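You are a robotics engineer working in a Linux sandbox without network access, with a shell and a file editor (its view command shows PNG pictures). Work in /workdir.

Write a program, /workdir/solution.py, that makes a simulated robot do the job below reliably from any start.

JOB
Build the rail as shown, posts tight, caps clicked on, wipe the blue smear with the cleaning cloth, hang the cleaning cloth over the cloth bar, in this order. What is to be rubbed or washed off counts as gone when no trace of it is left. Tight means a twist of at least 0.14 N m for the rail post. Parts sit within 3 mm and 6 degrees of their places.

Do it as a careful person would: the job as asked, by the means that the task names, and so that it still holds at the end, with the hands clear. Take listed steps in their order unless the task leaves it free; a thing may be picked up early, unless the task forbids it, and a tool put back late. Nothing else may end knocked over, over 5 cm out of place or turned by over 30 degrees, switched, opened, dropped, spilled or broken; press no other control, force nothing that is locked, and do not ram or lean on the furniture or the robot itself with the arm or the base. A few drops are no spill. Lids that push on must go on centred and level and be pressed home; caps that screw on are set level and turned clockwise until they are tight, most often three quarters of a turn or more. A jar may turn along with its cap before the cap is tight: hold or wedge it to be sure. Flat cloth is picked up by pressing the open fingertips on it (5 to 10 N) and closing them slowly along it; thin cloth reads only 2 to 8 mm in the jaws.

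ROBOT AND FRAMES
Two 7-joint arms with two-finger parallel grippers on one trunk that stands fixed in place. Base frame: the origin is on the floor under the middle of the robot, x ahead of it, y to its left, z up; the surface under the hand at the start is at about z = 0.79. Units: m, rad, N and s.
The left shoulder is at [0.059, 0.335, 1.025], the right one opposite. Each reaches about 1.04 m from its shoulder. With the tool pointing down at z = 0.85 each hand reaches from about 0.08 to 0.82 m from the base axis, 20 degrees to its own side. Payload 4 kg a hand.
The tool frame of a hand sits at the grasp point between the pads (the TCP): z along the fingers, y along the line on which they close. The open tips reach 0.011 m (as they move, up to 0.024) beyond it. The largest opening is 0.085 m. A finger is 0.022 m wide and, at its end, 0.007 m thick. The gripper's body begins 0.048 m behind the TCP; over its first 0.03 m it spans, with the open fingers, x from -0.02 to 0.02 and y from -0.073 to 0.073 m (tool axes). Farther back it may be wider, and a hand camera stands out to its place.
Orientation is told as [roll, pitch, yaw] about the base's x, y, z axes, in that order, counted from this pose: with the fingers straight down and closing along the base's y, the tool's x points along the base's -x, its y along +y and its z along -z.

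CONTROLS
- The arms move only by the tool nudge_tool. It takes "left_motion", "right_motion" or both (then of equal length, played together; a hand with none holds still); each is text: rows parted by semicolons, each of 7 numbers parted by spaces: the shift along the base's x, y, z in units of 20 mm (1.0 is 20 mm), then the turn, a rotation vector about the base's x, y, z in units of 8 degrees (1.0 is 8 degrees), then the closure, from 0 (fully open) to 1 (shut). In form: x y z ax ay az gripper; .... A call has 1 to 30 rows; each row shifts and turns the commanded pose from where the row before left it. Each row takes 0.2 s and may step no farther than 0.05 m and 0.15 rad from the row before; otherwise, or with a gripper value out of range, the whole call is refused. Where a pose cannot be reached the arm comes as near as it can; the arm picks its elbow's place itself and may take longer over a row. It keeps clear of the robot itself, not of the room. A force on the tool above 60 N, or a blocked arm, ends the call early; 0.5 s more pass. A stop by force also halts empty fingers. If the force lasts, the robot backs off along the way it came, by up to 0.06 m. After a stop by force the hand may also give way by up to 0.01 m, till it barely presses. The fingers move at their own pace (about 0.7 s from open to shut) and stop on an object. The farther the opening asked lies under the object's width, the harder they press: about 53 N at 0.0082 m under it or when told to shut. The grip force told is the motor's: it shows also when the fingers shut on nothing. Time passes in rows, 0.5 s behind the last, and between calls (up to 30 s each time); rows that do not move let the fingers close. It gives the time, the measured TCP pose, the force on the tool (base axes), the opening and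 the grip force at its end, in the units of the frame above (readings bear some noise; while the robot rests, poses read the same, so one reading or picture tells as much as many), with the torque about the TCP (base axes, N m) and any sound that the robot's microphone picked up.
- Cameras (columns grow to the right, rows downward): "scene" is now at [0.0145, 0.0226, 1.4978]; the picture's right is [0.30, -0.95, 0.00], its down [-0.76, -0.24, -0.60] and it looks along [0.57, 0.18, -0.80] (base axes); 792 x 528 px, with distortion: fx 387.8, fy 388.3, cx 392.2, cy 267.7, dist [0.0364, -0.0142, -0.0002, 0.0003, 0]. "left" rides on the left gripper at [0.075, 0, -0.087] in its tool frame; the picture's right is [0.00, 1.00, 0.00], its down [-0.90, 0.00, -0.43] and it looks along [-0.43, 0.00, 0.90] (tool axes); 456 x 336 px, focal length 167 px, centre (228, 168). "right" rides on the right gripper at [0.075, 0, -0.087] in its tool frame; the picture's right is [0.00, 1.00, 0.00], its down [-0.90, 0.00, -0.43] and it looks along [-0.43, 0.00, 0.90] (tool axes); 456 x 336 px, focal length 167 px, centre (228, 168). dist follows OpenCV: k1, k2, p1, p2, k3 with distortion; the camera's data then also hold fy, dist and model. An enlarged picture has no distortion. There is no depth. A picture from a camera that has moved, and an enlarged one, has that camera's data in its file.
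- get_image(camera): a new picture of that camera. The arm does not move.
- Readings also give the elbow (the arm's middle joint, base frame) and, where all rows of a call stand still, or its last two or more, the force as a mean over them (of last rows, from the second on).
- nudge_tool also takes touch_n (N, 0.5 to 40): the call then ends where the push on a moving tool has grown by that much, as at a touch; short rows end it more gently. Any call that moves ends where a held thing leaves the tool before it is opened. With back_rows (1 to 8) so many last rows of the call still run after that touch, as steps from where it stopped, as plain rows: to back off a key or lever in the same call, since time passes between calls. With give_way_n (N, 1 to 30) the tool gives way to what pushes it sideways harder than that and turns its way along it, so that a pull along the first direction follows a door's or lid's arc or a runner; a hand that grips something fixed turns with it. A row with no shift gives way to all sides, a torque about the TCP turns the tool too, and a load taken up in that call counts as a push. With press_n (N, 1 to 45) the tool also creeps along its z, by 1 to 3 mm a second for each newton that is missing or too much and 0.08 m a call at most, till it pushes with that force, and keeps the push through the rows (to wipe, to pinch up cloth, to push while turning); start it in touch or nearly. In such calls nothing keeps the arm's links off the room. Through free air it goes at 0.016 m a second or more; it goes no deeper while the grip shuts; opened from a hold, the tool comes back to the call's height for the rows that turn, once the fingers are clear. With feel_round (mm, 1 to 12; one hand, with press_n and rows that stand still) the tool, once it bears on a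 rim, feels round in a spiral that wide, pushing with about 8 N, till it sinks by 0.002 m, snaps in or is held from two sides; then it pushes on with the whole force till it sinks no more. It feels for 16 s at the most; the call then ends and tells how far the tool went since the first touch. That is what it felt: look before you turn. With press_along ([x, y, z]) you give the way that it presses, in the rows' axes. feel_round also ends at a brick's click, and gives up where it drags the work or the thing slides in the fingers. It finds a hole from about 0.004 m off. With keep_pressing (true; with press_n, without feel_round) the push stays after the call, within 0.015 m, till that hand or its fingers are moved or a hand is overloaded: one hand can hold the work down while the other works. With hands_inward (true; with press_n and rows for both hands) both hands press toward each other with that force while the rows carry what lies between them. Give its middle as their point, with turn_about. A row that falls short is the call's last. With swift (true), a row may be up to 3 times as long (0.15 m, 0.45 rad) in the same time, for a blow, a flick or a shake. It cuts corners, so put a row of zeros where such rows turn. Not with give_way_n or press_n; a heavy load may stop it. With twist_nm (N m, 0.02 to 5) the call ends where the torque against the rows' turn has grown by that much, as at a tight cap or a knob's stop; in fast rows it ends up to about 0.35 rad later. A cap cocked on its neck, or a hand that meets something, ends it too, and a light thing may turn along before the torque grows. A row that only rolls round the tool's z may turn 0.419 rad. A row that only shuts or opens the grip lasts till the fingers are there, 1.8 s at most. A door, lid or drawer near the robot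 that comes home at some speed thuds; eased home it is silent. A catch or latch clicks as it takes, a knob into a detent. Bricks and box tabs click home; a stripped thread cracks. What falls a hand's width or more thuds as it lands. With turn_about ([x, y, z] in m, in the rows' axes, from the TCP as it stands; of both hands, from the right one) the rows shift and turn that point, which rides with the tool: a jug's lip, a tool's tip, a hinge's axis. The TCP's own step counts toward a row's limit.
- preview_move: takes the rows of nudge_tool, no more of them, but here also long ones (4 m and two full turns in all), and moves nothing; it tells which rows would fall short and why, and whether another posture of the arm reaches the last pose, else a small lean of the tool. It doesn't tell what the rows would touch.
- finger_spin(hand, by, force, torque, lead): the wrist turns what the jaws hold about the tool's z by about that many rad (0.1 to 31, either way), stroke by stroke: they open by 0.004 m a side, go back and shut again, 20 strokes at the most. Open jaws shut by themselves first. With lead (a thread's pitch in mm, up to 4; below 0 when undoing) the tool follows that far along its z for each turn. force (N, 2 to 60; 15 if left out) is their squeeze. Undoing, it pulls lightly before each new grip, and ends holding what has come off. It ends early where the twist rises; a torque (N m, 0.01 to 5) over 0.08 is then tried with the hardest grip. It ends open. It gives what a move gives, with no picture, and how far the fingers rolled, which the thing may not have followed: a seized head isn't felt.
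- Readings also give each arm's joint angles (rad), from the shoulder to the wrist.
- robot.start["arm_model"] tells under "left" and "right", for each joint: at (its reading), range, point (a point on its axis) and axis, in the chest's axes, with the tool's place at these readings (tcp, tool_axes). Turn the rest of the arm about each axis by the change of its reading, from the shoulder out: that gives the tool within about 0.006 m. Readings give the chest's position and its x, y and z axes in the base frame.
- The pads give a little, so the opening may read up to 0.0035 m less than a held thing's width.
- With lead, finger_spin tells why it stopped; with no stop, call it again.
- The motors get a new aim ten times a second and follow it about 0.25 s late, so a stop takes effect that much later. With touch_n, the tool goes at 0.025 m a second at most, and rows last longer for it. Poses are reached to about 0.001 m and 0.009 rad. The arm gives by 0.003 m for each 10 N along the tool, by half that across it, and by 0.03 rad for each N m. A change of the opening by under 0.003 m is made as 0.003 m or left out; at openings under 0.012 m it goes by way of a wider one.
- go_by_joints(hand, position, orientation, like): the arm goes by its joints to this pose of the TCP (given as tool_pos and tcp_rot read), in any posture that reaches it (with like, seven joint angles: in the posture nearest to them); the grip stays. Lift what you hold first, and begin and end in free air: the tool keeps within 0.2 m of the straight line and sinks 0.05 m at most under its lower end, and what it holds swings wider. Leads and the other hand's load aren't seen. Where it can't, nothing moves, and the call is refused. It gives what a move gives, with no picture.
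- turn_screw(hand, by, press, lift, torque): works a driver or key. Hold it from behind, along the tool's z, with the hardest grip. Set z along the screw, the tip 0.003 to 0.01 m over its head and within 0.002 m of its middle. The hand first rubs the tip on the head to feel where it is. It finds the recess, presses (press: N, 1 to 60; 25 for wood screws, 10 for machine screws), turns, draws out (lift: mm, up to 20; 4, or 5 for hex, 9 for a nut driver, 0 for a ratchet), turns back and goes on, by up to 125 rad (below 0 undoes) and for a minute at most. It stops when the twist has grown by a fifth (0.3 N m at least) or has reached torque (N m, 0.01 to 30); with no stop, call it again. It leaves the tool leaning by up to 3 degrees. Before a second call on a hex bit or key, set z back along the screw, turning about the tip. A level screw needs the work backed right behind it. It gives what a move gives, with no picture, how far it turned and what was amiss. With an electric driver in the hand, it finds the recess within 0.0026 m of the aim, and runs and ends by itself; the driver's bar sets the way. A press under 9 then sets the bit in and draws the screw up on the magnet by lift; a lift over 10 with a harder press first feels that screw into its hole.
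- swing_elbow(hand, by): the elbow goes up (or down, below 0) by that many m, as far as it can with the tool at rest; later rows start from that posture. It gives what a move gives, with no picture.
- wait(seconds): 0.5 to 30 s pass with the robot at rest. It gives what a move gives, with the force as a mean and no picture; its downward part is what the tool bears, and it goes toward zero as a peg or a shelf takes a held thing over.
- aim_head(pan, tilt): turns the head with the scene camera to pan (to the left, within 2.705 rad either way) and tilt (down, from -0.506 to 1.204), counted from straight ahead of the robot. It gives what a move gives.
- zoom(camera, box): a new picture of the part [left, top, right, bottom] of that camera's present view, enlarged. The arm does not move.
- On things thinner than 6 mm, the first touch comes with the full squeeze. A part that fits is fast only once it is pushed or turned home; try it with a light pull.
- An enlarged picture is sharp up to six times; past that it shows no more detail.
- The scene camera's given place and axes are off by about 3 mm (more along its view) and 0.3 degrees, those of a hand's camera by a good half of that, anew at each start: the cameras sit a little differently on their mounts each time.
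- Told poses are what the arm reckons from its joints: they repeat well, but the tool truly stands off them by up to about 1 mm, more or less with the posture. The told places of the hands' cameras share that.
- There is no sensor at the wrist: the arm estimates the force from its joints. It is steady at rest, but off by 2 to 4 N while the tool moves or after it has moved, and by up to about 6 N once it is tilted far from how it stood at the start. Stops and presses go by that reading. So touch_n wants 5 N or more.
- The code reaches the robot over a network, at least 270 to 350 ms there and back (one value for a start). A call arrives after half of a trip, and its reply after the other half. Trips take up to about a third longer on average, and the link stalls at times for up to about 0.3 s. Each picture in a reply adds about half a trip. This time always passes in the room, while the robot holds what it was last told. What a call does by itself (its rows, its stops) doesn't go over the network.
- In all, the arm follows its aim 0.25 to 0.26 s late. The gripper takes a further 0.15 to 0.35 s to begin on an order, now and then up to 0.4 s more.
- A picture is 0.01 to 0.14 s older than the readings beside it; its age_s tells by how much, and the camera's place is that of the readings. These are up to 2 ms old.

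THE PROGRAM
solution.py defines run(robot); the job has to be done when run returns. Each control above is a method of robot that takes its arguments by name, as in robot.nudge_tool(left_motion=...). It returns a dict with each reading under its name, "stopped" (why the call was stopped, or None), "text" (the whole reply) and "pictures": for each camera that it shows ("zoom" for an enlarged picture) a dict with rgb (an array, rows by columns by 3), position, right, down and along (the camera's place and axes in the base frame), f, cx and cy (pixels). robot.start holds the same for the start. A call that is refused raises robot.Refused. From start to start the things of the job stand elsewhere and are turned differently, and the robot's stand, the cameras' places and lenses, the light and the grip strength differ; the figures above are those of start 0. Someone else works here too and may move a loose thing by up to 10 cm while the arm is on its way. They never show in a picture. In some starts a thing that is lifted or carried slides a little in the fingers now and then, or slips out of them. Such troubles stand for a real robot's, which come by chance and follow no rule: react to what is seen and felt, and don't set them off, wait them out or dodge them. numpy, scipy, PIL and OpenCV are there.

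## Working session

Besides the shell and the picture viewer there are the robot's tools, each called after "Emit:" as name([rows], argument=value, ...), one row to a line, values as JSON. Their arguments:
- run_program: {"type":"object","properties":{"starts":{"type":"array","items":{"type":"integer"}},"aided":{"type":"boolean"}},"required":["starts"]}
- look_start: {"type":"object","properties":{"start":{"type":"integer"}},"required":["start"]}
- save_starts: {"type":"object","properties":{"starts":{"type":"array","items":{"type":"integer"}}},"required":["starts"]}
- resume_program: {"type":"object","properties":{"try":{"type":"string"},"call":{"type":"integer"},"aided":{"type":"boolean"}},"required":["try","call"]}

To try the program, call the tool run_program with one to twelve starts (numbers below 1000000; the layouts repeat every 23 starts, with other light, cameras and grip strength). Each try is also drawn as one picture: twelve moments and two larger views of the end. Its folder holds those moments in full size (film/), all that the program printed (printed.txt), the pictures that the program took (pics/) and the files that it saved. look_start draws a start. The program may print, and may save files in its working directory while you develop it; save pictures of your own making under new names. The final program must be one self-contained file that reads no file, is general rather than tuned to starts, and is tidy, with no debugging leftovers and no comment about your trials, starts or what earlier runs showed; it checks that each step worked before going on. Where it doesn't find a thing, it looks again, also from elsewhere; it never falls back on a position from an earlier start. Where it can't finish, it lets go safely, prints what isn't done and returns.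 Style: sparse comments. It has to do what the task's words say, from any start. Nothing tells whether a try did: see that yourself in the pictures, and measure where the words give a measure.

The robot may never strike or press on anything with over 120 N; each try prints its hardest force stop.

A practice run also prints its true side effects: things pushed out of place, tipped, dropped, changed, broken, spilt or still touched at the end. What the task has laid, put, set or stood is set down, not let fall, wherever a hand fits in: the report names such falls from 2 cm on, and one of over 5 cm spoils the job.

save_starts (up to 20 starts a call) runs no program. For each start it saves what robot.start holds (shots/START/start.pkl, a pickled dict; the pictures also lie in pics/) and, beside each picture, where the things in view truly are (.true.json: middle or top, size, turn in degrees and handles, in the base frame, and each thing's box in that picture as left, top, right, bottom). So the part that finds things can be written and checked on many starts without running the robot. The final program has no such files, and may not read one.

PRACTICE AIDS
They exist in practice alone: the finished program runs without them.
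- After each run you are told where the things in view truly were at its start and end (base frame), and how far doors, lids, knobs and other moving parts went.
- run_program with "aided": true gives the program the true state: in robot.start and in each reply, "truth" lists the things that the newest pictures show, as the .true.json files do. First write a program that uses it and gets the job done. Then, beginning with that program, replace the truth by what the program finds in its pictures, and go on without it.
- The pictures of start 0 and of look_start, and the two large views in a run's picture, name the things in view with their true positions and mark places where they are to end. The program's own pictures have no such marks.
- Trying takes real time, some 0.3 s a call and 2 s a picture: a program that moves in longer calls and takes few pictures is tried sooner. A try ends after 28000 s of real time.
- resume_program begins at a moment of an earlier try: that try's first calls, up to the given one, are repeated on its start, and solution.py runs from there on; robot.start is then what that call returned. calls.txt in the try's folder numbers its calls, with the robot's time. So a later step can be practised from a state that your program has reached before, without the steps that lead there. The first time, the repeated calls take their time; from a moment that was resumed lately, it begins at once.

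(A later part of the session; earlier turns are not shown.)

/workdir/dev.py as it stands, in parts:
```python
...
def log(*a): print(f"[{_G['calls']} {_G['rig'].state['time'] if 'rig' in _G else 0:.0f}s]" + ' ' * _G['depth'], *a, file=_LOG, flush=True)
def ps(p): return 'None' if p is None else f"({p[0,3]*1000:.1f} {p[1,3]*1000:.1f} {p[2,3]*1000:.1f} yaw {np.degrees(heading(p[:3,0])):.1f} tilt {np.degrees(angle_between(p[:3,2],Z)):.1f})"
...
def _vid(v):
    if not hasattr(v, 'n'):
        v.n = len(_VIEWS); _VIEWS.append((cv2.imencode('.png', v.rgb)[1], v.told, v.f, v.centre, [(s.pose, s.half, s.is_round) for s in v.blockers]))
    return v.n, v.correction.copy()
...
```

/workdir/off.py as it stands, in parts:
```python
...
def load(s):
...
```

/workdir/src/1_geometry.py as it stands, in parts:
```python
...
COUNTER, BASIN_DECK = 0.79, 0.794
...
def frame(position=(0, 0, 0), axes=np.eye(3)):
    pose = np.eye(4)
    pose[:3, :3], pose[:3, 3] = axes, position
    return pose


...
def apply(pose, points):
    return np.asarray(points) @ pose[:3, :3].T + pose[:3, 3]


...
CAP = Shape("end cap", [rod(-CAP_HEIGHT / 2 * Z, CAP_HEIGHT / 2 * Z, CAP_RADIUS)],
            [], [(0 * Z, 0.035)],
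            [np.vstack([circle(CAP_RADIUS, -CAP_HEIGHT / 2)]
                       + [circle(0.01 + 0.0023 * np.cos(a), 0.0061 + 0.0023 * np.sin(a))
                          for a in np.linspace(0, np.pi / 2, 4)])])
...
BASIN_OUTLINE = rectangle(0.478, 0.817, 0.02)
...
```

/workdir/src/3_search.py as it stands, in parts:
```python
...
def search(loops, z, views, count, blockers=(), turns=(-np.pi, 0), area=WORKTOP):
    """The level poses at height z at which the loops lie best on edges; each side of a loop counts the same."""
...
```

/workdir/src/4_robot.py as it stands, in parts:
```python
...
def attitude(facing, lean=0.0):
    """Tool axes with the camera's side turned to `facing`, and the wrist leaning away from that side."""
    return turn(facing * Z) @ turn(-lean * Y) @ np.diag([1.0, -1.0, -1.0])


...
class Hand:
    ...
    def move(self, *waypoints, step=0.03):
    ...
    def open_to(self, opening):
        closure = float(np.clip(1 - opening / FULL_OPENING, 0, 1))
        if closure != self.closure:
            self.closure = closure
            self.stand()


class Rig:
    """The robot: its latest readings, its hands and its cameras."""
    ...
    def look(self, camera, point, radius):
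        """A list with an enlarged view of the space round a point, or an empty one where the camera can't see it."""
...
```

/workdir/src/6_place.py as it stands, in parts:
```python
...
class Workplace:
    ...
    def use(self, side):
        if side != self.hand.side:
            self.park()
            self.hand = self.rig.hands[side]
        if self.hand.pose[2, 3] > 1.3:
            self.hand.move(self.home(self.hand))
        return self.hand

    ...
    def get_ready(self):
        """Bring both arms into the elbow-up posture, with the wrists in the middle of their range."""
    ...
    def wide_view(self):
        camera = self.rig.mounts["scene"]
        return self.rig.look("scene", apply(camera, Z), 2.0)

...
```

```bash
cd /workdir && cat lib0.py; cat exp.py; cat tr.py; cat mont.py
```

```text
import numpy as np, pickle, builtins
_LOG=open('log.txt','w')
def print(*a): builtins.print(*a,file=_LOG,flush=True)
from scipy.spatial.transform import Rotation as Rot
R0=np.diag([-1.,1,-1])
def rpy(r=0,p=0,y=0): return Rot.from_euler('xyz',[r,p,y]).as_matrix()@R0
class Bot:
    def __init__(s,robot):
        s.r=robot; s.s=dict(robot.start); s.g={h:(0. if s.s[h+'_width']>0.08 else (1. if s.s[h+'_grasp_force']>5 else 1-s.s[h+'_width']/0.085)) for h in('left','right')}
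    def call(s,name,**k):
        r=getattr(s.r,name)(**k); s.s.update(r); return r
    def pos(s,h): return np.array(s.s[h+'_tool_pos'])
    def rot(s,h): return rpy(*s.s[h+'_tcp_rot'])
    def rows(s,h,rows,**k):
        t=";".join(" ".join(f"{v:.5f}" for v in [*(np.array(d)/0.02),*(np.degrees(w)/8),g]) for d,w,g in rows)
        s.g[h]=rows[-1][2]
        return s.call('nudge_tool',**{h+'_motion':t},**k)
    def move(s,h,p=None,R=None,g=None,step=0.04,**k):
        d=np.zeros(3) if p is None else np.array(p)-s.pos(h)
        w=np.zeros(3) if R is None else Rot.from_matrix(R@s.rot(h).T).as_rotvec()
        return s.shift(h,d,w,g,step,**k)
    def shift(s,h,d,w=(0,0,0),g=None,step=0.04,**k):
        d=np.array(d,float);w=np.array(w,float)
        g=s.g[h] if g is None else g
        n=int(max(1,np.ceil(np.linalg.norm(d)/step),np.ceil(np.linalg.norm(w)/0.14)))
        for i in range(0,n,30):
            r=s.rows(h,[(d/n,w/n,g)]*min(30,n-i),**k)
            if r['stopped']: break
        s.log(h,r); return r
    def grip(s,h,g): return s.shift(h,(0,0,0),g=g)
    def log(s,h,r):
        ex=[l for l in r['text'].split('\n') if not l.startswith(('left_','right_','chest','head','time','left joints allow','right joints allow'))]
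        print(r['time'],h,r[h+'_tool_pos'],r[h+'_tcp_rot'],'F',r[h+'_ft_force'],'T',r[h+'_ft_torque'],'w',r[h+'_width'],r[h+'_grasp_force'],r['stopped'],ex)
    def joints(s,h,p,R,**k):
        r=s.call('go_by_joints',hand=h,position=[float(v) for v in p],orientation=[float(v) for v in Rot.from_matrix(R@R0).as_euler('xyz')],**k); s.log(h,r); print('   q',r[h+'_joint angles']); return r
    def pic(s,c): return s.call('get_image',camera=c)['pictures'][c]
    def zoom(s,c,P,k,pic=None):
        pic=pic or s.pic(c)
        u,v=proj(pic,P); H,W=pic['rgb'].shape[:2]
        w,hh=W/k/2,H/k/2
        u=np.clip(u,w,W-w);v=np.clip(v,hh,H-hh)
        return s.call('zoom',camera=c,box=[float(u-w),float(v-hh),float(u+w),float(v+hh)])['pictures']['zoom']
    def truth(s,name):
        return [(t['name'],t['centre'],t.get('yaw'),t.get('tilt'),t.get('foot_top_z')) if 'cloth' not in name or 'bar' in name else t for t in s.s['truth'] if t['name']==name]
def proj(c,P):
    d=np.array(P)-c['position']; z=d@c['along']
    return np.stack([c['cx']+c['f']*(d@c['right'])/z,c['cy']+c.get('fy',c['f'])*(d@c['down'])/z],-1)
def lean(az,t): return Rot.from_euler('z',az).as_matrix()@Rot.from_euler('y',-t).as_matrix()@rpy(0,0,np.pi)
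L='left'; R='right'
def run(robot):
    b=Bot(robot); D=[]
    T=lambda n:[t for t in robot.start['truth'] if t['name']==n]
    st=robot.start['pictures']
    mount={h:(b.rot(h).T@(st[h]['position']-b.pos(h)),b.rot(h).T@np.stack([st[h][k] for k in('right','down','along')],1)) for h in (L,R)}
    def shot(tag,cam,P=None,k=1):
        c=dict(st[cam])
        if cam!='scene':
            c['position']=b.pos(cam)+b.rot(cam)@mount[cam][0]; c['right'],c['down'],c['along']=(b.rot(cam)@mount[cam][1]).T
        if P is None: P=c['position']+c['along']
        q=b.zoom(cam,P,k,c)
        D.append((tag,cam,q,{k:v for k,v in b.s.items() if k not in('pictures','text','truth')}))
    yaw=[0.]
    def go(p,y,tilt=(0,0,0)):
        p0=b.pos(L); n=int(max(np.linalg.norm(p-p0)/0.04,abs(y-yaw[0])/0.11,5))+1
        Rp=b.rot(L); t0=Rot.from_matrix(Rp@rpy(0,0,yaw[0]).T).as_rotvec(); rows=[]
        for i in range(1,n+1):
            Rn=Rot.from_rotvec(t0+(np.array(tilt)-t0)*i/n).as_matrix()@rpy(0,0,yaw[0]+(y-yaw[0])*i/n)
            rows.append(((p-p0)/n,Rot.from_matrix(Rn@Rp.T).as_rotvec(),0)); Rp=Rn
        rows+=[((0,0,0),(0,0,0),0)]*2
        for i in range(0,len(rows),30): r=b.rows(L,rows[i:i+30])
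        yaw[0]=y; b.log(L,r); print('  want',np.round(p,4),round(y,3),r['left_joint angles'],r['left_elbow'])
    foot=T('rail foot')[0]; fy=np.radians(foot['yaw']%180); fc=np.array(foot['centre']); u=np.array([np.cos(fy),np.sin(fy),0])
    at=lambda p,z:np.array([p[0],p[1],z])
    r=b.move(R,[0.2,-0.29,1.12],rpy(0,0,-1.2)); print(r['right_elbow'],r['right_joint angles'])
    go(at(b.pos(L),1.12),0.3)
    bar=np.array(T('cloth bar')[0]['centre']); bc=bar+[0.07,0,0]
    go(at(bc-[0.03,0,0],1.12),np.pi)
    shot('survey',L); shot('survey2',L,bc,2); shot('scene','scene'); shot('scene_foot','scene',fc,2.5); shot('scene_board','scene',bc+[0,-0.05,0.05],2.5)
    for t in T('rail post'): shot('post',L,t['centre']+np.array([0,0,0.04]),3); shot('scene_post','scene',t['centre'],5)
    shot('tray',L,T('drip tray')[0]['centre'],3)
    go(at(bc-[0.13,0.08,0],1.03),np.pi/2); shot('survey3',L)
    for t in T('rail post'): shot('post',L,t['centre']+np.array([0,0,0.04]),2)
    for i,t in enumerate(T('end cap')):
        c=np.array(t['centre'])
        go(at(b.pos(L),1.06),yaw[0])
        for d,y in (((-0.05,0),np.pi),((0,-0.1),np.pi/2),((-0.2,0.05),np.pi/2)):
            go(at(c[:2]+d,1.06 if c[1]<bc[1]+0.1 else 1.09),y); shot(f'cap{i}',L,c,6)
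    for s,z,y in ((0.1,1.08,0),(0,1.08,np.pi/2),(0,1.08,np.pi),(0.05,0.9,np.pi),(-0.03,0.9,np.pi/2),(0.05,0.9,0)):
        go(at(fc+s*u,z),fy+y-0.6)
        if z>1:
            for e in (-1,1): shot('cal',L,fc+e*0.12*u,2.8)
        else:
            for e in (-1,1): shot('cal',L,fc+e*0.1*u,1.8)
    shot('scene2','scene')
    p=at(fc+0.1*u,0.95); A=rpy(0,0,fy); go(p,fy)
    for i in range(4): b.move(L,p,A)
    for i in range(2): b.shift(L,[0,0,-0.005],step=0.001)
    pickle.dump((D,robot.start),open('data.pkl','wb'))
import json,pickle
def truth(i):
    T={}
    for c in ['scene','left','right']:
        for t in json.load(open(f'shots/{i}/pics/000_{c}.true.json'))['things']:
            T[(t['name'],tuple(t['centre']))]=t
    return list(T.values())
if __name__=='__main__':
  for i in range(23):
    s=pickle.load(open(f'shots/{i}/start.pkl','rb'))
    print(i,s['left_tool_pos'],s['right_tool_pos'],s['head pan, tilt'],s['chest position'])
    for t in sorted(truth(i),key=lambda t:t['name']):
        print('   ',t['name'],t['centre'],t.get('size'),t.get('yaw'),t.get('tilt') or '',t.get('lies_open') or '',t.get('top_z') or '')
import sys
from PIL import Image, ImageDraw
def mont(files,out='/tmp/m.png',cols=2,w=None):
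    ims=[Image.open(f).convert('RGB') for f in files]
    if w: ims=[i.resize((w,int(i.height*w/i.width)),Image.LANCZOS) for i in ims]
    W=max(i.width for i in ims);H=max(i.height for i in ims)
    rows=(len(ims)+cols-1)//cols
    M=Image.new('RGB',(W*cols,H*rows))
    for k,(i,f) in enumerate(zip(ims,files)):
        ImageDraw.Draw(i).text((3,3),'/'.join(f.replace('/pics','').split('/')[-2:]),fill=(255,255,0))
        M.paste(i,(W*(k%cols),H*(k//cols)))
    M.save(out)
if __name__=='__main__':
    mont(sys.argv[3:],cols=int(sys.argv[1]),w=int(sys.argv[2]) or None)
```

```bash
cd /workdir && for r in 012_start0 013_start0 013_start1; do ls runs/$r/pics | grep png | tr '\n' ' '; echo; done; cat runs/013_start0/solution.py | tail -40; cat runs/013_start0/log.txt | cut -c1-220 | head -40
```

```text
000_left.png 000_right.png 000_scene.png 008_scene.png 009_zoom.png 015_right.png 016_zoom.png 021_scene.png 022_zoom.png 024_scene.png 025_zoom.png 
000_left.png 000_right.png 000_scene.png 009_scene.png 010_zoom.png 011_scene.png 018_scene.png 019_zoom.png 020_scene.png 027_scene.png 028_zoom.png 029_scene.png 
000_left.png 000_right.png 000_scene.png 011_scene.png 012_zoom.png 013_scene.png 020_scene.png 021_zoom.png 022_scene.png 029_scene.png 030_zoom.png 031_scene.png 
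        s.log(h,r); return r
    def grip(s,h,g): return s.shift(h,(0,0,0),g=g)
    def log(s,h,r):
        ex=[l for l in r['text'].split('\n') if not l.startswith(('left_','right_','chest','head','time','left joints allow','right joints allow'))]
        print(r['time'],h,r[h+'_tool_pos'],r[h+'_tcp_rot'],'F',r[h+'_ft_force'],'T',r[h+'_ft_torque'],'w',r[h+'_width'],r[h+'_grasp_force'],r['stopped'],ex)
    def joints(s,h,p,R,**k):
        r=s.call('go_by_joints',hand=h,position=[float(v) for v in p],orientation=[float(v) for v in Rot.from_matrix(R@R0).as_euler('xyz')],**k); s.log(h,r); print('   q',r[h+'_joint angles']); return r
    def pic(s,c): return s.call('get_image',camera=c)['pictures'][c]
    def zoom(s,c,P,k,pic=None):
        pic=pic or s.pic(c)
        u,v=proj(pic,P); H,W=pic['rgb'].shape[:2]
        w,hh=W/k/2,H/k/2
        u=np.clip(u,w,W-w);v=np.clip(v,hh,H-hh)
        return s.call('zoom',camera=c,box=[float(u-w),float(v-hh),float(u+w),float(v+hh)])['pictures']['zoom']
    def truth(s,name):
        return [(t['name'],t['centre'],t.get('yaw'),t.get('tilt'),t.get('foot_top_z')) if 'cloth' not in name or 'bar' in name else t for t in s.s['truth'] if t['name']==name]
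def proj(c,P):
    d=np.array(P)-c['position']; z=d@c['along']
    return np.stack([c['cx']+c['f']*(d@c['right'])/z,c['cy']+c.get('fy',c['f'])*(d@c['down'])/z],-1)
def lean(az,t): return Rot.from_euler('z',az).as_matrix()@Rot.from_euler('y',-t).as_matrix()@rpy(0,0,np.pi)
L='left'; R='right'
def run(robot):
    b=Bot(robot)
    v={0.4594:0,0.4234:1,0.4544:2,0.4525:3}[robot.start['left_tool_pos'][0]]
    c=np.array(b.truth('cleaning cloth')[0]['centre']); c[2]=0.794
    S=c+[-0.109,0.016,0]
    A=lean(0,0.1)
    g0,g1=[(0.6,0.6),(0,1)][v]
    b.joints(R,c+[0,-0.012,0.13],A,like=[0,0.8,0,1,0,1.2,0])
    for k in range(3):
        b.move(R,c+[0,-0.012,0.075],A,g=g0)
        b.shift(R,[0,0,-0.055],step=0.005,touch_n=7)
        if g1!=g0: r=b.rows(R,[((0,0,0),(0,0,0),g) for g in np.linspace(g0,g1,4)[1:]],press_n=6); b.log(R,r); g0=g1
        rows=[((-0.109/6,0.028/6,0),(0,0,0),g1)]*6
        for d in [(-1,0),(0,1),(0,-1),(0,-1),(1,0),(0,1),(0,1),(1,0),(0,-1),(0,-1),(-1,0),(0,1)]:
            if k: rows+=[((d[0]*0.01,d[1]*0.02,0),(0,0,0),g1)]*2
        r=b.rows(R,rows,press_n=10)
        r=b.rows(R,[((0.109/5,-0.028/5,0),(0,0,0),g1)]*5,press_n=10)
        b.shift(R,[0,0,0.07])
        b.zoom('scene',S,6); print('SMEAR',b.truth('blue smear')); b.pic('scene'); print('SMEAR',b.truth('blue smear'))
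7.9 right [0.7644, -0.3134, 0.9232] [-0.002, 0.099, 3.142] F [-1.8, 0.9, 2.2] T [-0.08, -0.05, 0.12] w 0.0852 0.0 None []
   q [0.105, 1.028, 0.316, 0.592, -0.278, 1.447, 0.07]
9.7 right [0.7635, -0.3128, 0.8697] [-0.002, 0.099, 3.14] F [-1.2, 1.7, 0.9] T [-0.14, -0.25, 0.01] w 0.0336 0.0 None []
12.7 right [0.7646, -0.3123, 0.833] [0.001, 0.101, 3.14] F [-0.2, 0.4, 3.6] T [-0.03, 0.07, -0.04] w 0.0336 0.4 stopped in row 10 (right hand): the force on the tool changed by as much as was asked; the commanded pose no
17.9 right [0.7641, -0.3123, 0.8959] [0.0, 0.1, 3.14] F [0.8, 0.3, 1.5] T [-0.01, 0.05, 0.08] w 0.0336 0.1 None []
SMEAR [('blue smear', [0.655, -0.285, 0.794], -90.0, 0, [0.794, 0.795])]
SMEAR [('blue smear', [0.655, -0.285, 0.794], -90.0, 0, [0.794, 0.795])]
20.7 right [0.7641, -0.313, 0.8683] [-0.002, 0.1, 3.14] F [0.8, -0.3, -0.9] T [0.07, 0.03, 0.15] w 0.0336 0.1 None []
23.8 right [0.7651, -0.313, 0.8327] [0.0, 0.101, 3.14] F [1.4, 0.3, 2.2] T [-0.02, 0.13, -0.06] w 0.0336 0.7 stopped in row 10 (right hand): the force on the tool changed by as much as was asked; the commanded pose now l
33.9 right [0.7639, -0.3138, 0.8948] [0.004, 0.101, -3.142] F [-1.0, 1.9, -1.3] T [-0.33, -0.2, 0.01] w 0.0336 0.0 None []
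SMEAR [('blue smear', [0.655, -0.285, 0.794], -90.0, 0, [0.794, 0.795])]
SMEAR [('blue smear', [0.655, -0.285, 0.794], -90.0, 0, [0.794, 0.795])]
36.7 right [0.764, -0.3119, 0.8697] [0.004, 0.101, -3.142] F [0.2, 0.1, 0.1] T [0.06, 0.11, 0.02] w 0.0336 0.1 None []
39.5 right [0.7652, -0.3125, 0.8329] [0.0, 0.105, -3.142] F [0.0, 0.6, 4.6] T [-0.13, 0.06, -0.03] w 0.0336 0.3 stopped in row 10 (right hand): the force on the tool changed by as much as was asked; the commanded pose no
49.6 right [0.7643, -0.3126, 0.8947] [-0.002, 0.099, 3.142] F [0.1, 1.1, 0.7] T [-0.17, 0.01, -0.04] w 0.0336 0.2 None []
SMEAR [('blue smear', [0.655, -0.285, 0.794], -90.0, 0, [0.794, 0.795])]
SMEAR [('blue smear', [0.655, -0.285, 0.794], -90.0, 0, [0.794, 0.795])]
```

View /workdir/runs/015_start0/film.png

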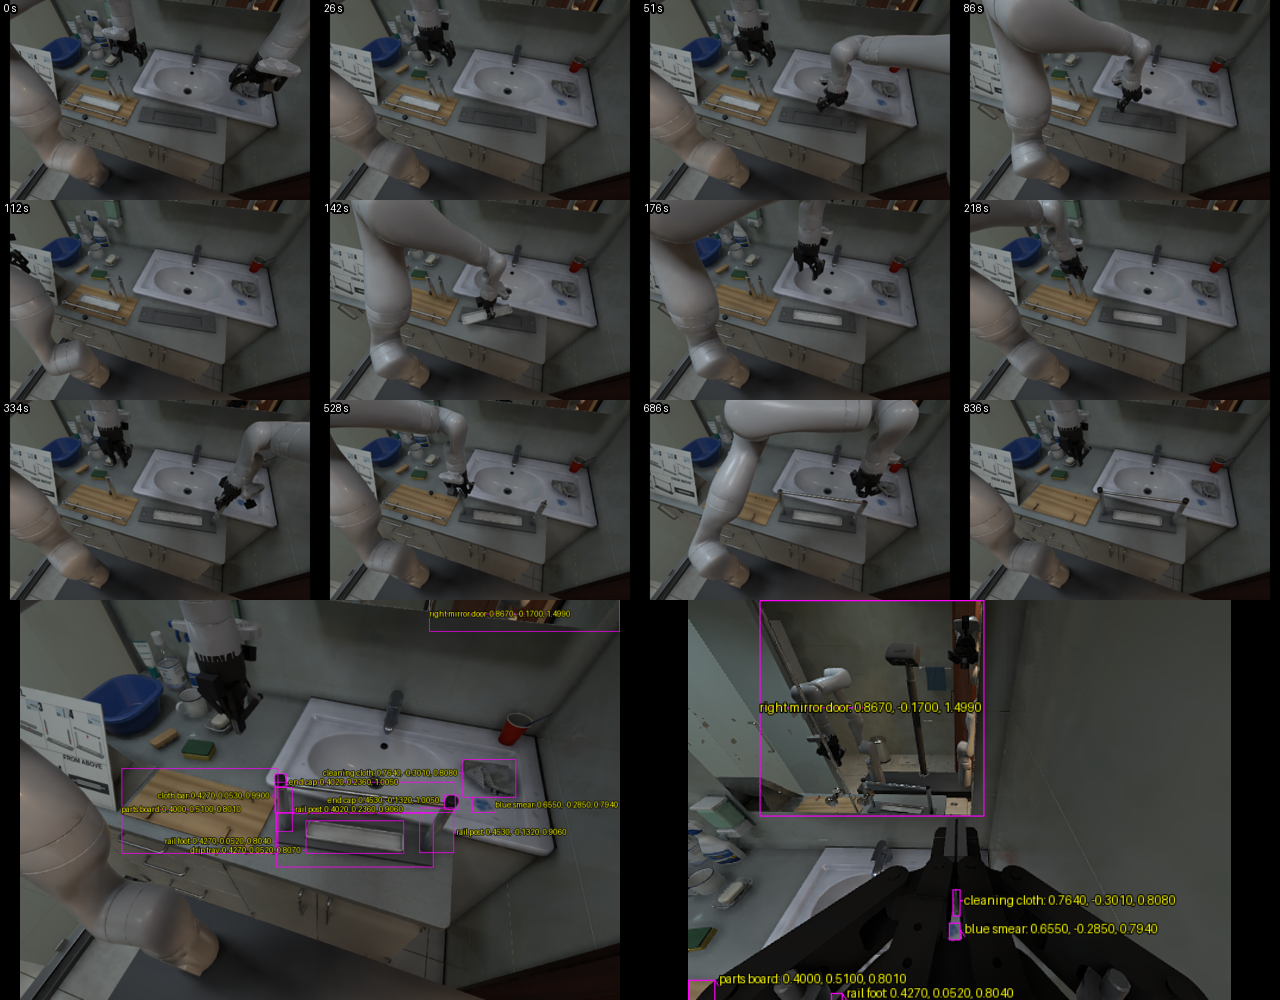

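```bash
cd /workdir && python3 mont.py 3 500 runs/012_start0/pics/{009,016,022}_zoom.png runs/012_start1/pics/*zoom.png runs/012_start0/pics/015_right.png runs/012_start0/pics/025_zoom.png; tail -22 runs/012_start0/solution.py; for i in 0 1; do cut -c1-330 runs/012_start$i/log.txt; done
```

```text
    S=c+[-0.109,0.016,0]
    A=lean(0,0.1)
    g0,g1=[(0.3,0.3),(0.75,0.75),(0,0.5),(0,1)][v]
    b.joints(R,c+[0,-0.012,0.13],A,like=[0,0.8,0,1,0,1.2,0])
    b.move(R,c+[0,-0.012,0.085],A,g=g0)
    b.shift(R,[0,0,-0.065],step=0.005,touch_n=7)
    if g1!=g0: r=b.rows(R,[((0,0,0),(0,0,0),g) for g in np.linspace(g0,g1,4)[1:]],press_n=6); b.log(R,r)
    rows=[((-0.109/6,0.028/6,0),(0,0,0),g1)]*6
    for d in [(-1,0),(0,1),(0,-1),(0,-1),(1,0),(0,1),(0,1),(1,0),(0,-1),(0,-1),(-1,0),(0,1)]:
            rows+=[((d[0]*0.007,d[1]*0.015,0),(0,0,0),g1)]*2
    r=b.rows(R,rows,press_n=10); b.log(R,r); b.zoom('scene',S,4)
    r=b.rows(R,[((0.1/5,-0.028/5,0),(0,0,0),g1)]*5,press_n=10); b.log(R,r)
    b.shift(R,[0,0,0.02],g=g0)
    b.shift(R,[-0.02,0,0.08])
    b.move(R,c+[-0.09,0,0.18],lean(0,0.2))
    b.zoom(R,c-[0.04,0,0],1.8); t=b.truth('cleaning cloth')[0]; print(t,b.truth('blue smear'))
    K=np.array(t['corners']); m=np.array(t['centre']); k=K[np.argmax(K@[1,1,0])]; d=(m-k)[:2]; d/=np.linalg.norm(d); k=np.array([*(k[:2]+0.017*d),0.794])
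    A=lean(0,0.3)
    b.move(R,k+[0,0,0.08],A,g=0.4)
    b.move(R,k+[0,0,0.026],A,step=0.02)
    b.grip(R,1); b.zoom('scene',c,4)
    b.move(R,c+[-0.05,0.1,0.32],lean(0,0.6),step=0.04); b.zoom('scene',b.pos(R)-[0,0,0.1],2.5); print(b.truth('cleaning cloth'))
7.9 right [0.7643, -0.3126, 0.9245] [-0.004, 0.103, -3.14] F [-1.8, 0.5, 1.3] T [0.0, -0.09, 0.04] w 0.0852 0.0 None []
   q [0.106, 1.023, 0.323, 0.6, -0.286, 1.442, 0.075]
9.7 right [0.7636, -0.3136, 0.8783] [0.005, 0.098, -3.14] F [-0.9, 0.7, 1.8] T [0.02, -0.19, 0.12] w 0.0591 0.0 None []
13.2 right [0.7648, -0.3135, 0.8274] [0.007, 0.099, -3.14] F [-1.0, -0.8, 4.0] T [0.19, -0.08, 0.0] w 0.0591 0.9 stopped in row 13 (right hand): the force on the tool changed by as much as was asked; the commanded pose now lies on the row's line, as far along as the tool got ["stopped in row 13 (right hand): the force on the too
20.0 right [0.6579, -0.2872, 0.824] [0.011, 0.106, -3.142] F [-1.0, -2.6, 11.3] T [-0.04, -0.14, 0.06] w 0.06 2.8 None []
22.9 right [0.7554, -0.3119, 0.824] [0.003, 0.099, -3.14] F [-3.2, 1.9, 8.1] T [-0.19, -0.13, 0.07] w 0.06 2.5 None []
24.0 right [0.7551, -0.3135, 0.8381] [0.005, 0.098, -3.14] F [0.1, 0.1, 0.2] T [-0.03, -0.04, 0.04] w 0.0591 0.1 None []
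25.4 right [0.7347, -0.3133, 0.9181] [0.006, 0.1, -3.14] F [-0.5, 1.4, -2.1] T [-0.16, -0.15, -0.02] w 0.0591 0.1 None []
26.9 right [0.6742, -0.3011, 0.9738] [-0.002, 0.201, 3.142] F [0.7, -0.4, 0.4] T [0.16, 0.15, 0.15] w 0.0591 0.1 None []
{'name': 'cleaning cloth', 'centre': [0.754, -0.297, 0.807], 'corners': [[0.811, -0.365, 0.801], [0.815, -0.226, 0.81], [0.719, -0.24, 0.821], [0.699, -0.362, 0.805]], 'top_z': 0.845, 'own_corners': [[0.788, -0.309, 0.802], [0.775, -0.332, 0.809], [0.712, -0.321, 0.81], [0.705, -0.307, 0.798]], 'lies_open': 0.16} [('blue smear',
29.9 right [0.8043, -0.2391, 0.8742] [-0.004, 0.289, 3.138] F [-1.9, -0.4, 1.7] T [0.01, -0.16, 0.12] w 0.0513 0.0 None []
31.4 right [0.8047, -0.2389, 0.8234] [0.002, 0.311, 3.14] F [-2.0, 0.4, 4.7] T [-0.15, -0.33, 0.01] w 0.0513 0.8 None []
33.0 right [0.8055, -0.2385, 0.8269] [0.002, 0.317, 3.14] F [-1.5, 0.0, 7.2] T [-0.05, -0.33, 0.0] w 0.0081 52.5 None []
36.7 right [0.7127, -0.2011, 1.1069] [0.002, 0.588, -3.14] F [0.5, 0.5, 0.7] T [-0.02, 0.27, 0.21] w 0.0072 51.9 None []
[{'name': 'cleaning cloth', 'centre': [0.701, -0.209, 1.01], 'corners': [[0.79, -0.204, 0.913], [0.754, -0.188, 0.902], [0.63, -0.188, 1.064], [0.673, -0.257, 0.943]], 'top_z': 1.106, 'own_corners': [[0.754, -0.188, 0.902], [0.725, -0.206, 0.996], [0.674, -0.203, 0.976], [0.692, -0.234, 0.884]], 'lies_open': 0.07}]
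7.7 right [0.7641, -0.4127, 0.9245] [0.004, 0.1, 3.141] F [-0.5, 0.5, -0.5] T [0.01, 0.0, 0.03] w 0.0852 0.3 None []
   q [-0.049, 1.047, 0.311, 0.543, -0.284, 1.477, 0.208]
9.5 right [0.7635, -0.4132, 0.8785] [-0.003, 0.103, 3.142] F [-0.7, -0.3, 0.3] T [-0.05, -0.2, 0.03] w 0.0209 0.1 None []
12.7 right [0.7644, -0.4131, 0.8339] [-0.003, 0.103, -3.142] F [0.2, -0.8, 3.5] T [-0.15, 0.01, 0.05] w 0.0209 0.0 stopped in row 12 (right hand): the force on the tool changed by as much as was asked; the commanded pose now lies on the row's line, as far along as the tool got ["stopped in row 12 (right hand): the force on the t
19.6 right [0.6581, -0.3872, 0.8308] [0.004, 0.112, 3.14] F [-0.9, -2.5, 11.3] T [-0.21, -0.17, 0.05] w 0.0209 1.1 None []
22.5 right [0.7552, -0.4122, 0.8311] [-0.002, 0.103, 3.141] F [-2.9, 0.1, 8.0] T [-0.17, -0.05, 0.08] w 0.0209 0.3 None []
23.5 right [0.7552, -0.4134, 0.8456] [-0.003, 0.103, 3.141] F [0.4, 0.6, 0.0] T [-0.25, 0.11, 0.12] w 0.0209 0.1 None []
25.0 right [0.7347, -0.4135, 0.9259] [-0.003, 0.103, 3.141] F [0.2, -0.6, 0.0] T [0.13, 0.15, -0.01] w 0.0209 0.1 None []
27.0 right [0.6742, -0.4022, 0.9734] [0.002, 0.194, -3.142] F [0.4, 0.5, 0.7] T [-0.21, 0.13, 0.07] w 0.0209 0.1 None []
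{'name': 'cleaning cloth', 'centre': [0.754, -0.398, 0.807], 'corners': [[0.811, -0.466, 0.802], [0.813, -0.325, 0.811], [0.716, -0.347, 0.817], [0.7, -0.466, 0.806]], 'top_z': 0.848, 'own_corners': [[0.788, -0.412, 0.801], [0.775, -0.434, 0.811], [0.712, -0.423, 0.808], [0.704, -0.41, 0.798]], 'lies_open': 0.16} [('blue smear',
30.7 right [0.8013, -0.337, 0.8748] [-0.004, 0.302, 3.142] F [1.2, 0.0, -1.1] T [-0.07, 0.15, 0.05] w 0.0509 0.1 None []
32.2 right [0.8036, -0.3382, 0.8232] [0.0, 0.304, 3.141] F [0.1, -0.3, 3.7] T [-0.2, 0.04, 0.05] w 0.0509 0.9 None []
34.8 right [0.8046, -0.3386, 0.8263] [0.002, 0.309, 3.138] F [-0.9, 0.2, 6.5] T [-0.22, 0.04, -0.04] w 0.0079 41.2 None []
38.7 right [0.7123, -0.3011, 1.1077] [0.0, 0.588, -3.142] F [-0.3, -0.6, -1.7] T [-0.02, -0.21, 0.09] w 0.0077 38.7 None []
[{'name': 'cleaning cloth', 'centre': [0.703, -0.307, 1.007], 'corners': [[0.8, -0.308, 0.915], [0.765, -0.281, 0.905], [0.627, -0.287, 1.059], [0.674, -0.345, 0.943]], 'top_z': 1.106, 'own_corners': [[0.765, -0.281, 0.905], [0.735, -0.298, 0.999], [0.681, -0.303, 0.972], [0.703, -0.326, 0.876]], 'lies_open': 0.08}]
```

View /tmp/m.png

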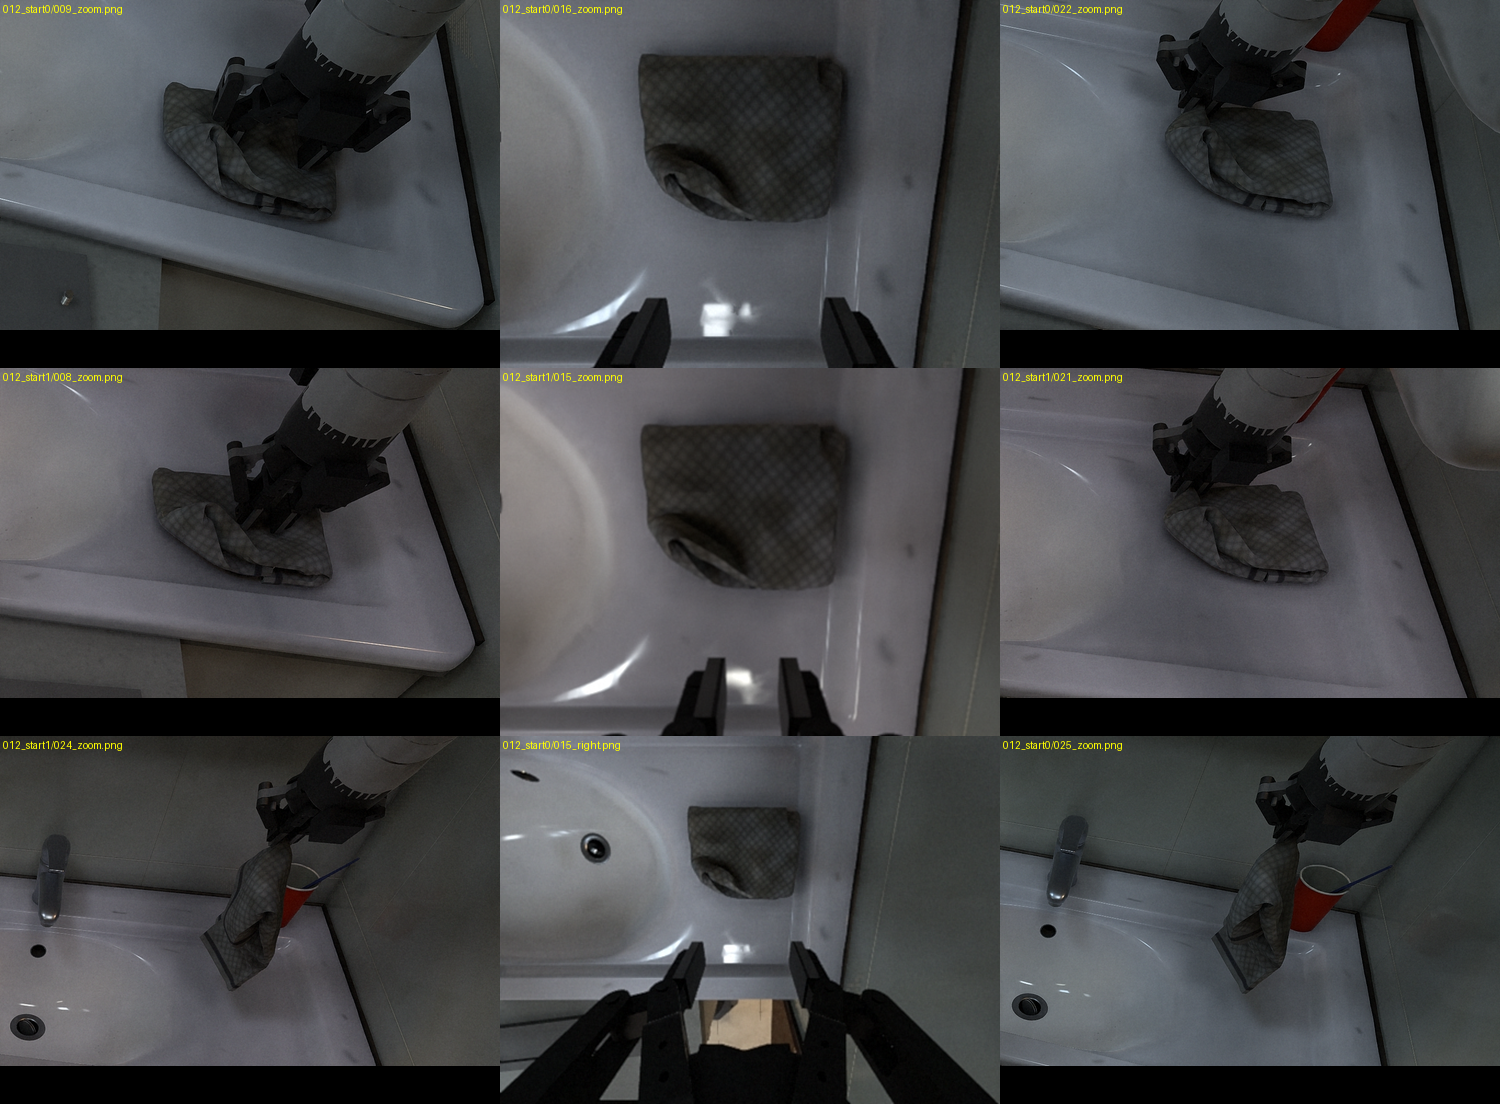

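```bash
cd /workdir && cat > t4.py <<'E'
from tr import *
import cv2,numpy as np
ims=[]
for i in range(23):
    best=None
    for c in ['right','scene']:
        T={t['name']:t for t in json.load(open(f'shots/{i}/pics/000_{c}.true.json'))['things']}
        if 'cleaning cloth' in T:
            b=T['cleaning cloth']['box']; im=cv2.imread(f'shots/{i}/pics/000_{c}.png'); u,v=(b[0]+b[2])//2,(b[1]+b[3])//2
            ims.append(cv2.resize(cv2.getRectSubPix(im,(100,100),(u,v+5)),(130,130)))
ims+=[ims[0]*0]*(-len(ims)%10)
cv2.imwrite('/tmp/m.png',np.vstack([np.hstack(ims[k:k+10]) for k in range(0,len(ims),10)]))
E
python3 t4.py
```

```text
(no output)
```

View /tmp/m.png

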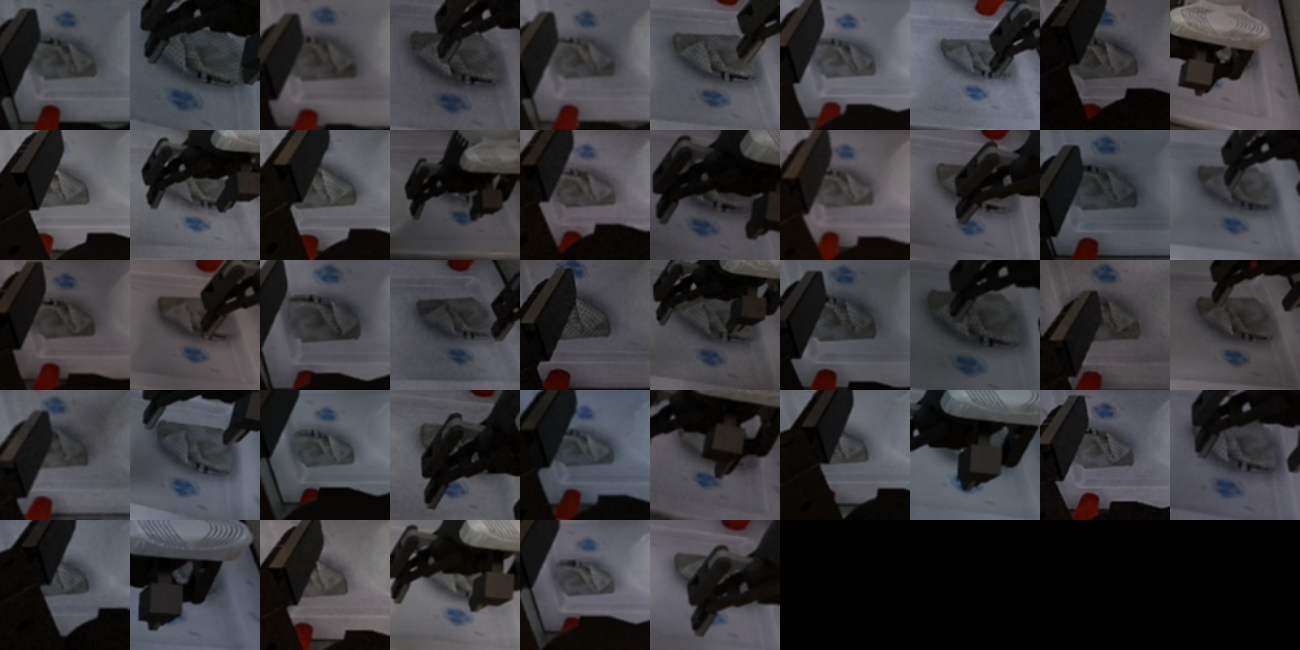

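```bash
cd /workdir && sed -i 's/ q{np.round(H.reading(.joint angles.),1)}"/ q{np.round(H.reading('"'"'joint angles'"'"'),1)} e{np.round(H.reading('"'"'elbow'"'"'),2)}"/' dev.py && grep -c "elbow" dev.py && cat > d_deck.py <<'E'
def keep(tag, views, **k):
    _FITS.append(dict(who=tag, shape=CAP.name, nsolids=1, pose=None, views=[_vid(v) for v in views], spread=None, about=None, blockers=[], out=None, q=0, **k))
def dev_run(robot):
    place = Workplace(Rig(robot)); rig = place.rig
    place.get_ready()
    basin = search([BASIN_OUTLINE], COUNTER, place.wide_view(), 1, turns=(-0.1, 0.1), area=((0.55, 1.1), (-0.5, 0.3)))[0]
    log('basin', ps(basin))
    keep('scene', rig.look('scene', basin[:3, 3], 0.3), basin=basin, truth=rig.state['truth'])
    hand = place.use('right'); smear = apply(basin, (-0.11, -0.243, 0.004))
    keep('scene2', rig.look('scene', smear + 0.06 * X, 0.14), basin=basin)
    hand.open_to(0.04)
    hand.move(frame(smear + (0.0, 0, 0.16), attitude(0, 0.25)))
    keep('hand', rig.look('right', smear + 0.07 * X, 0.15), basin=basin)
E
./mk dev.py d_deck.py
```

```text
1
1475 solution.py
```

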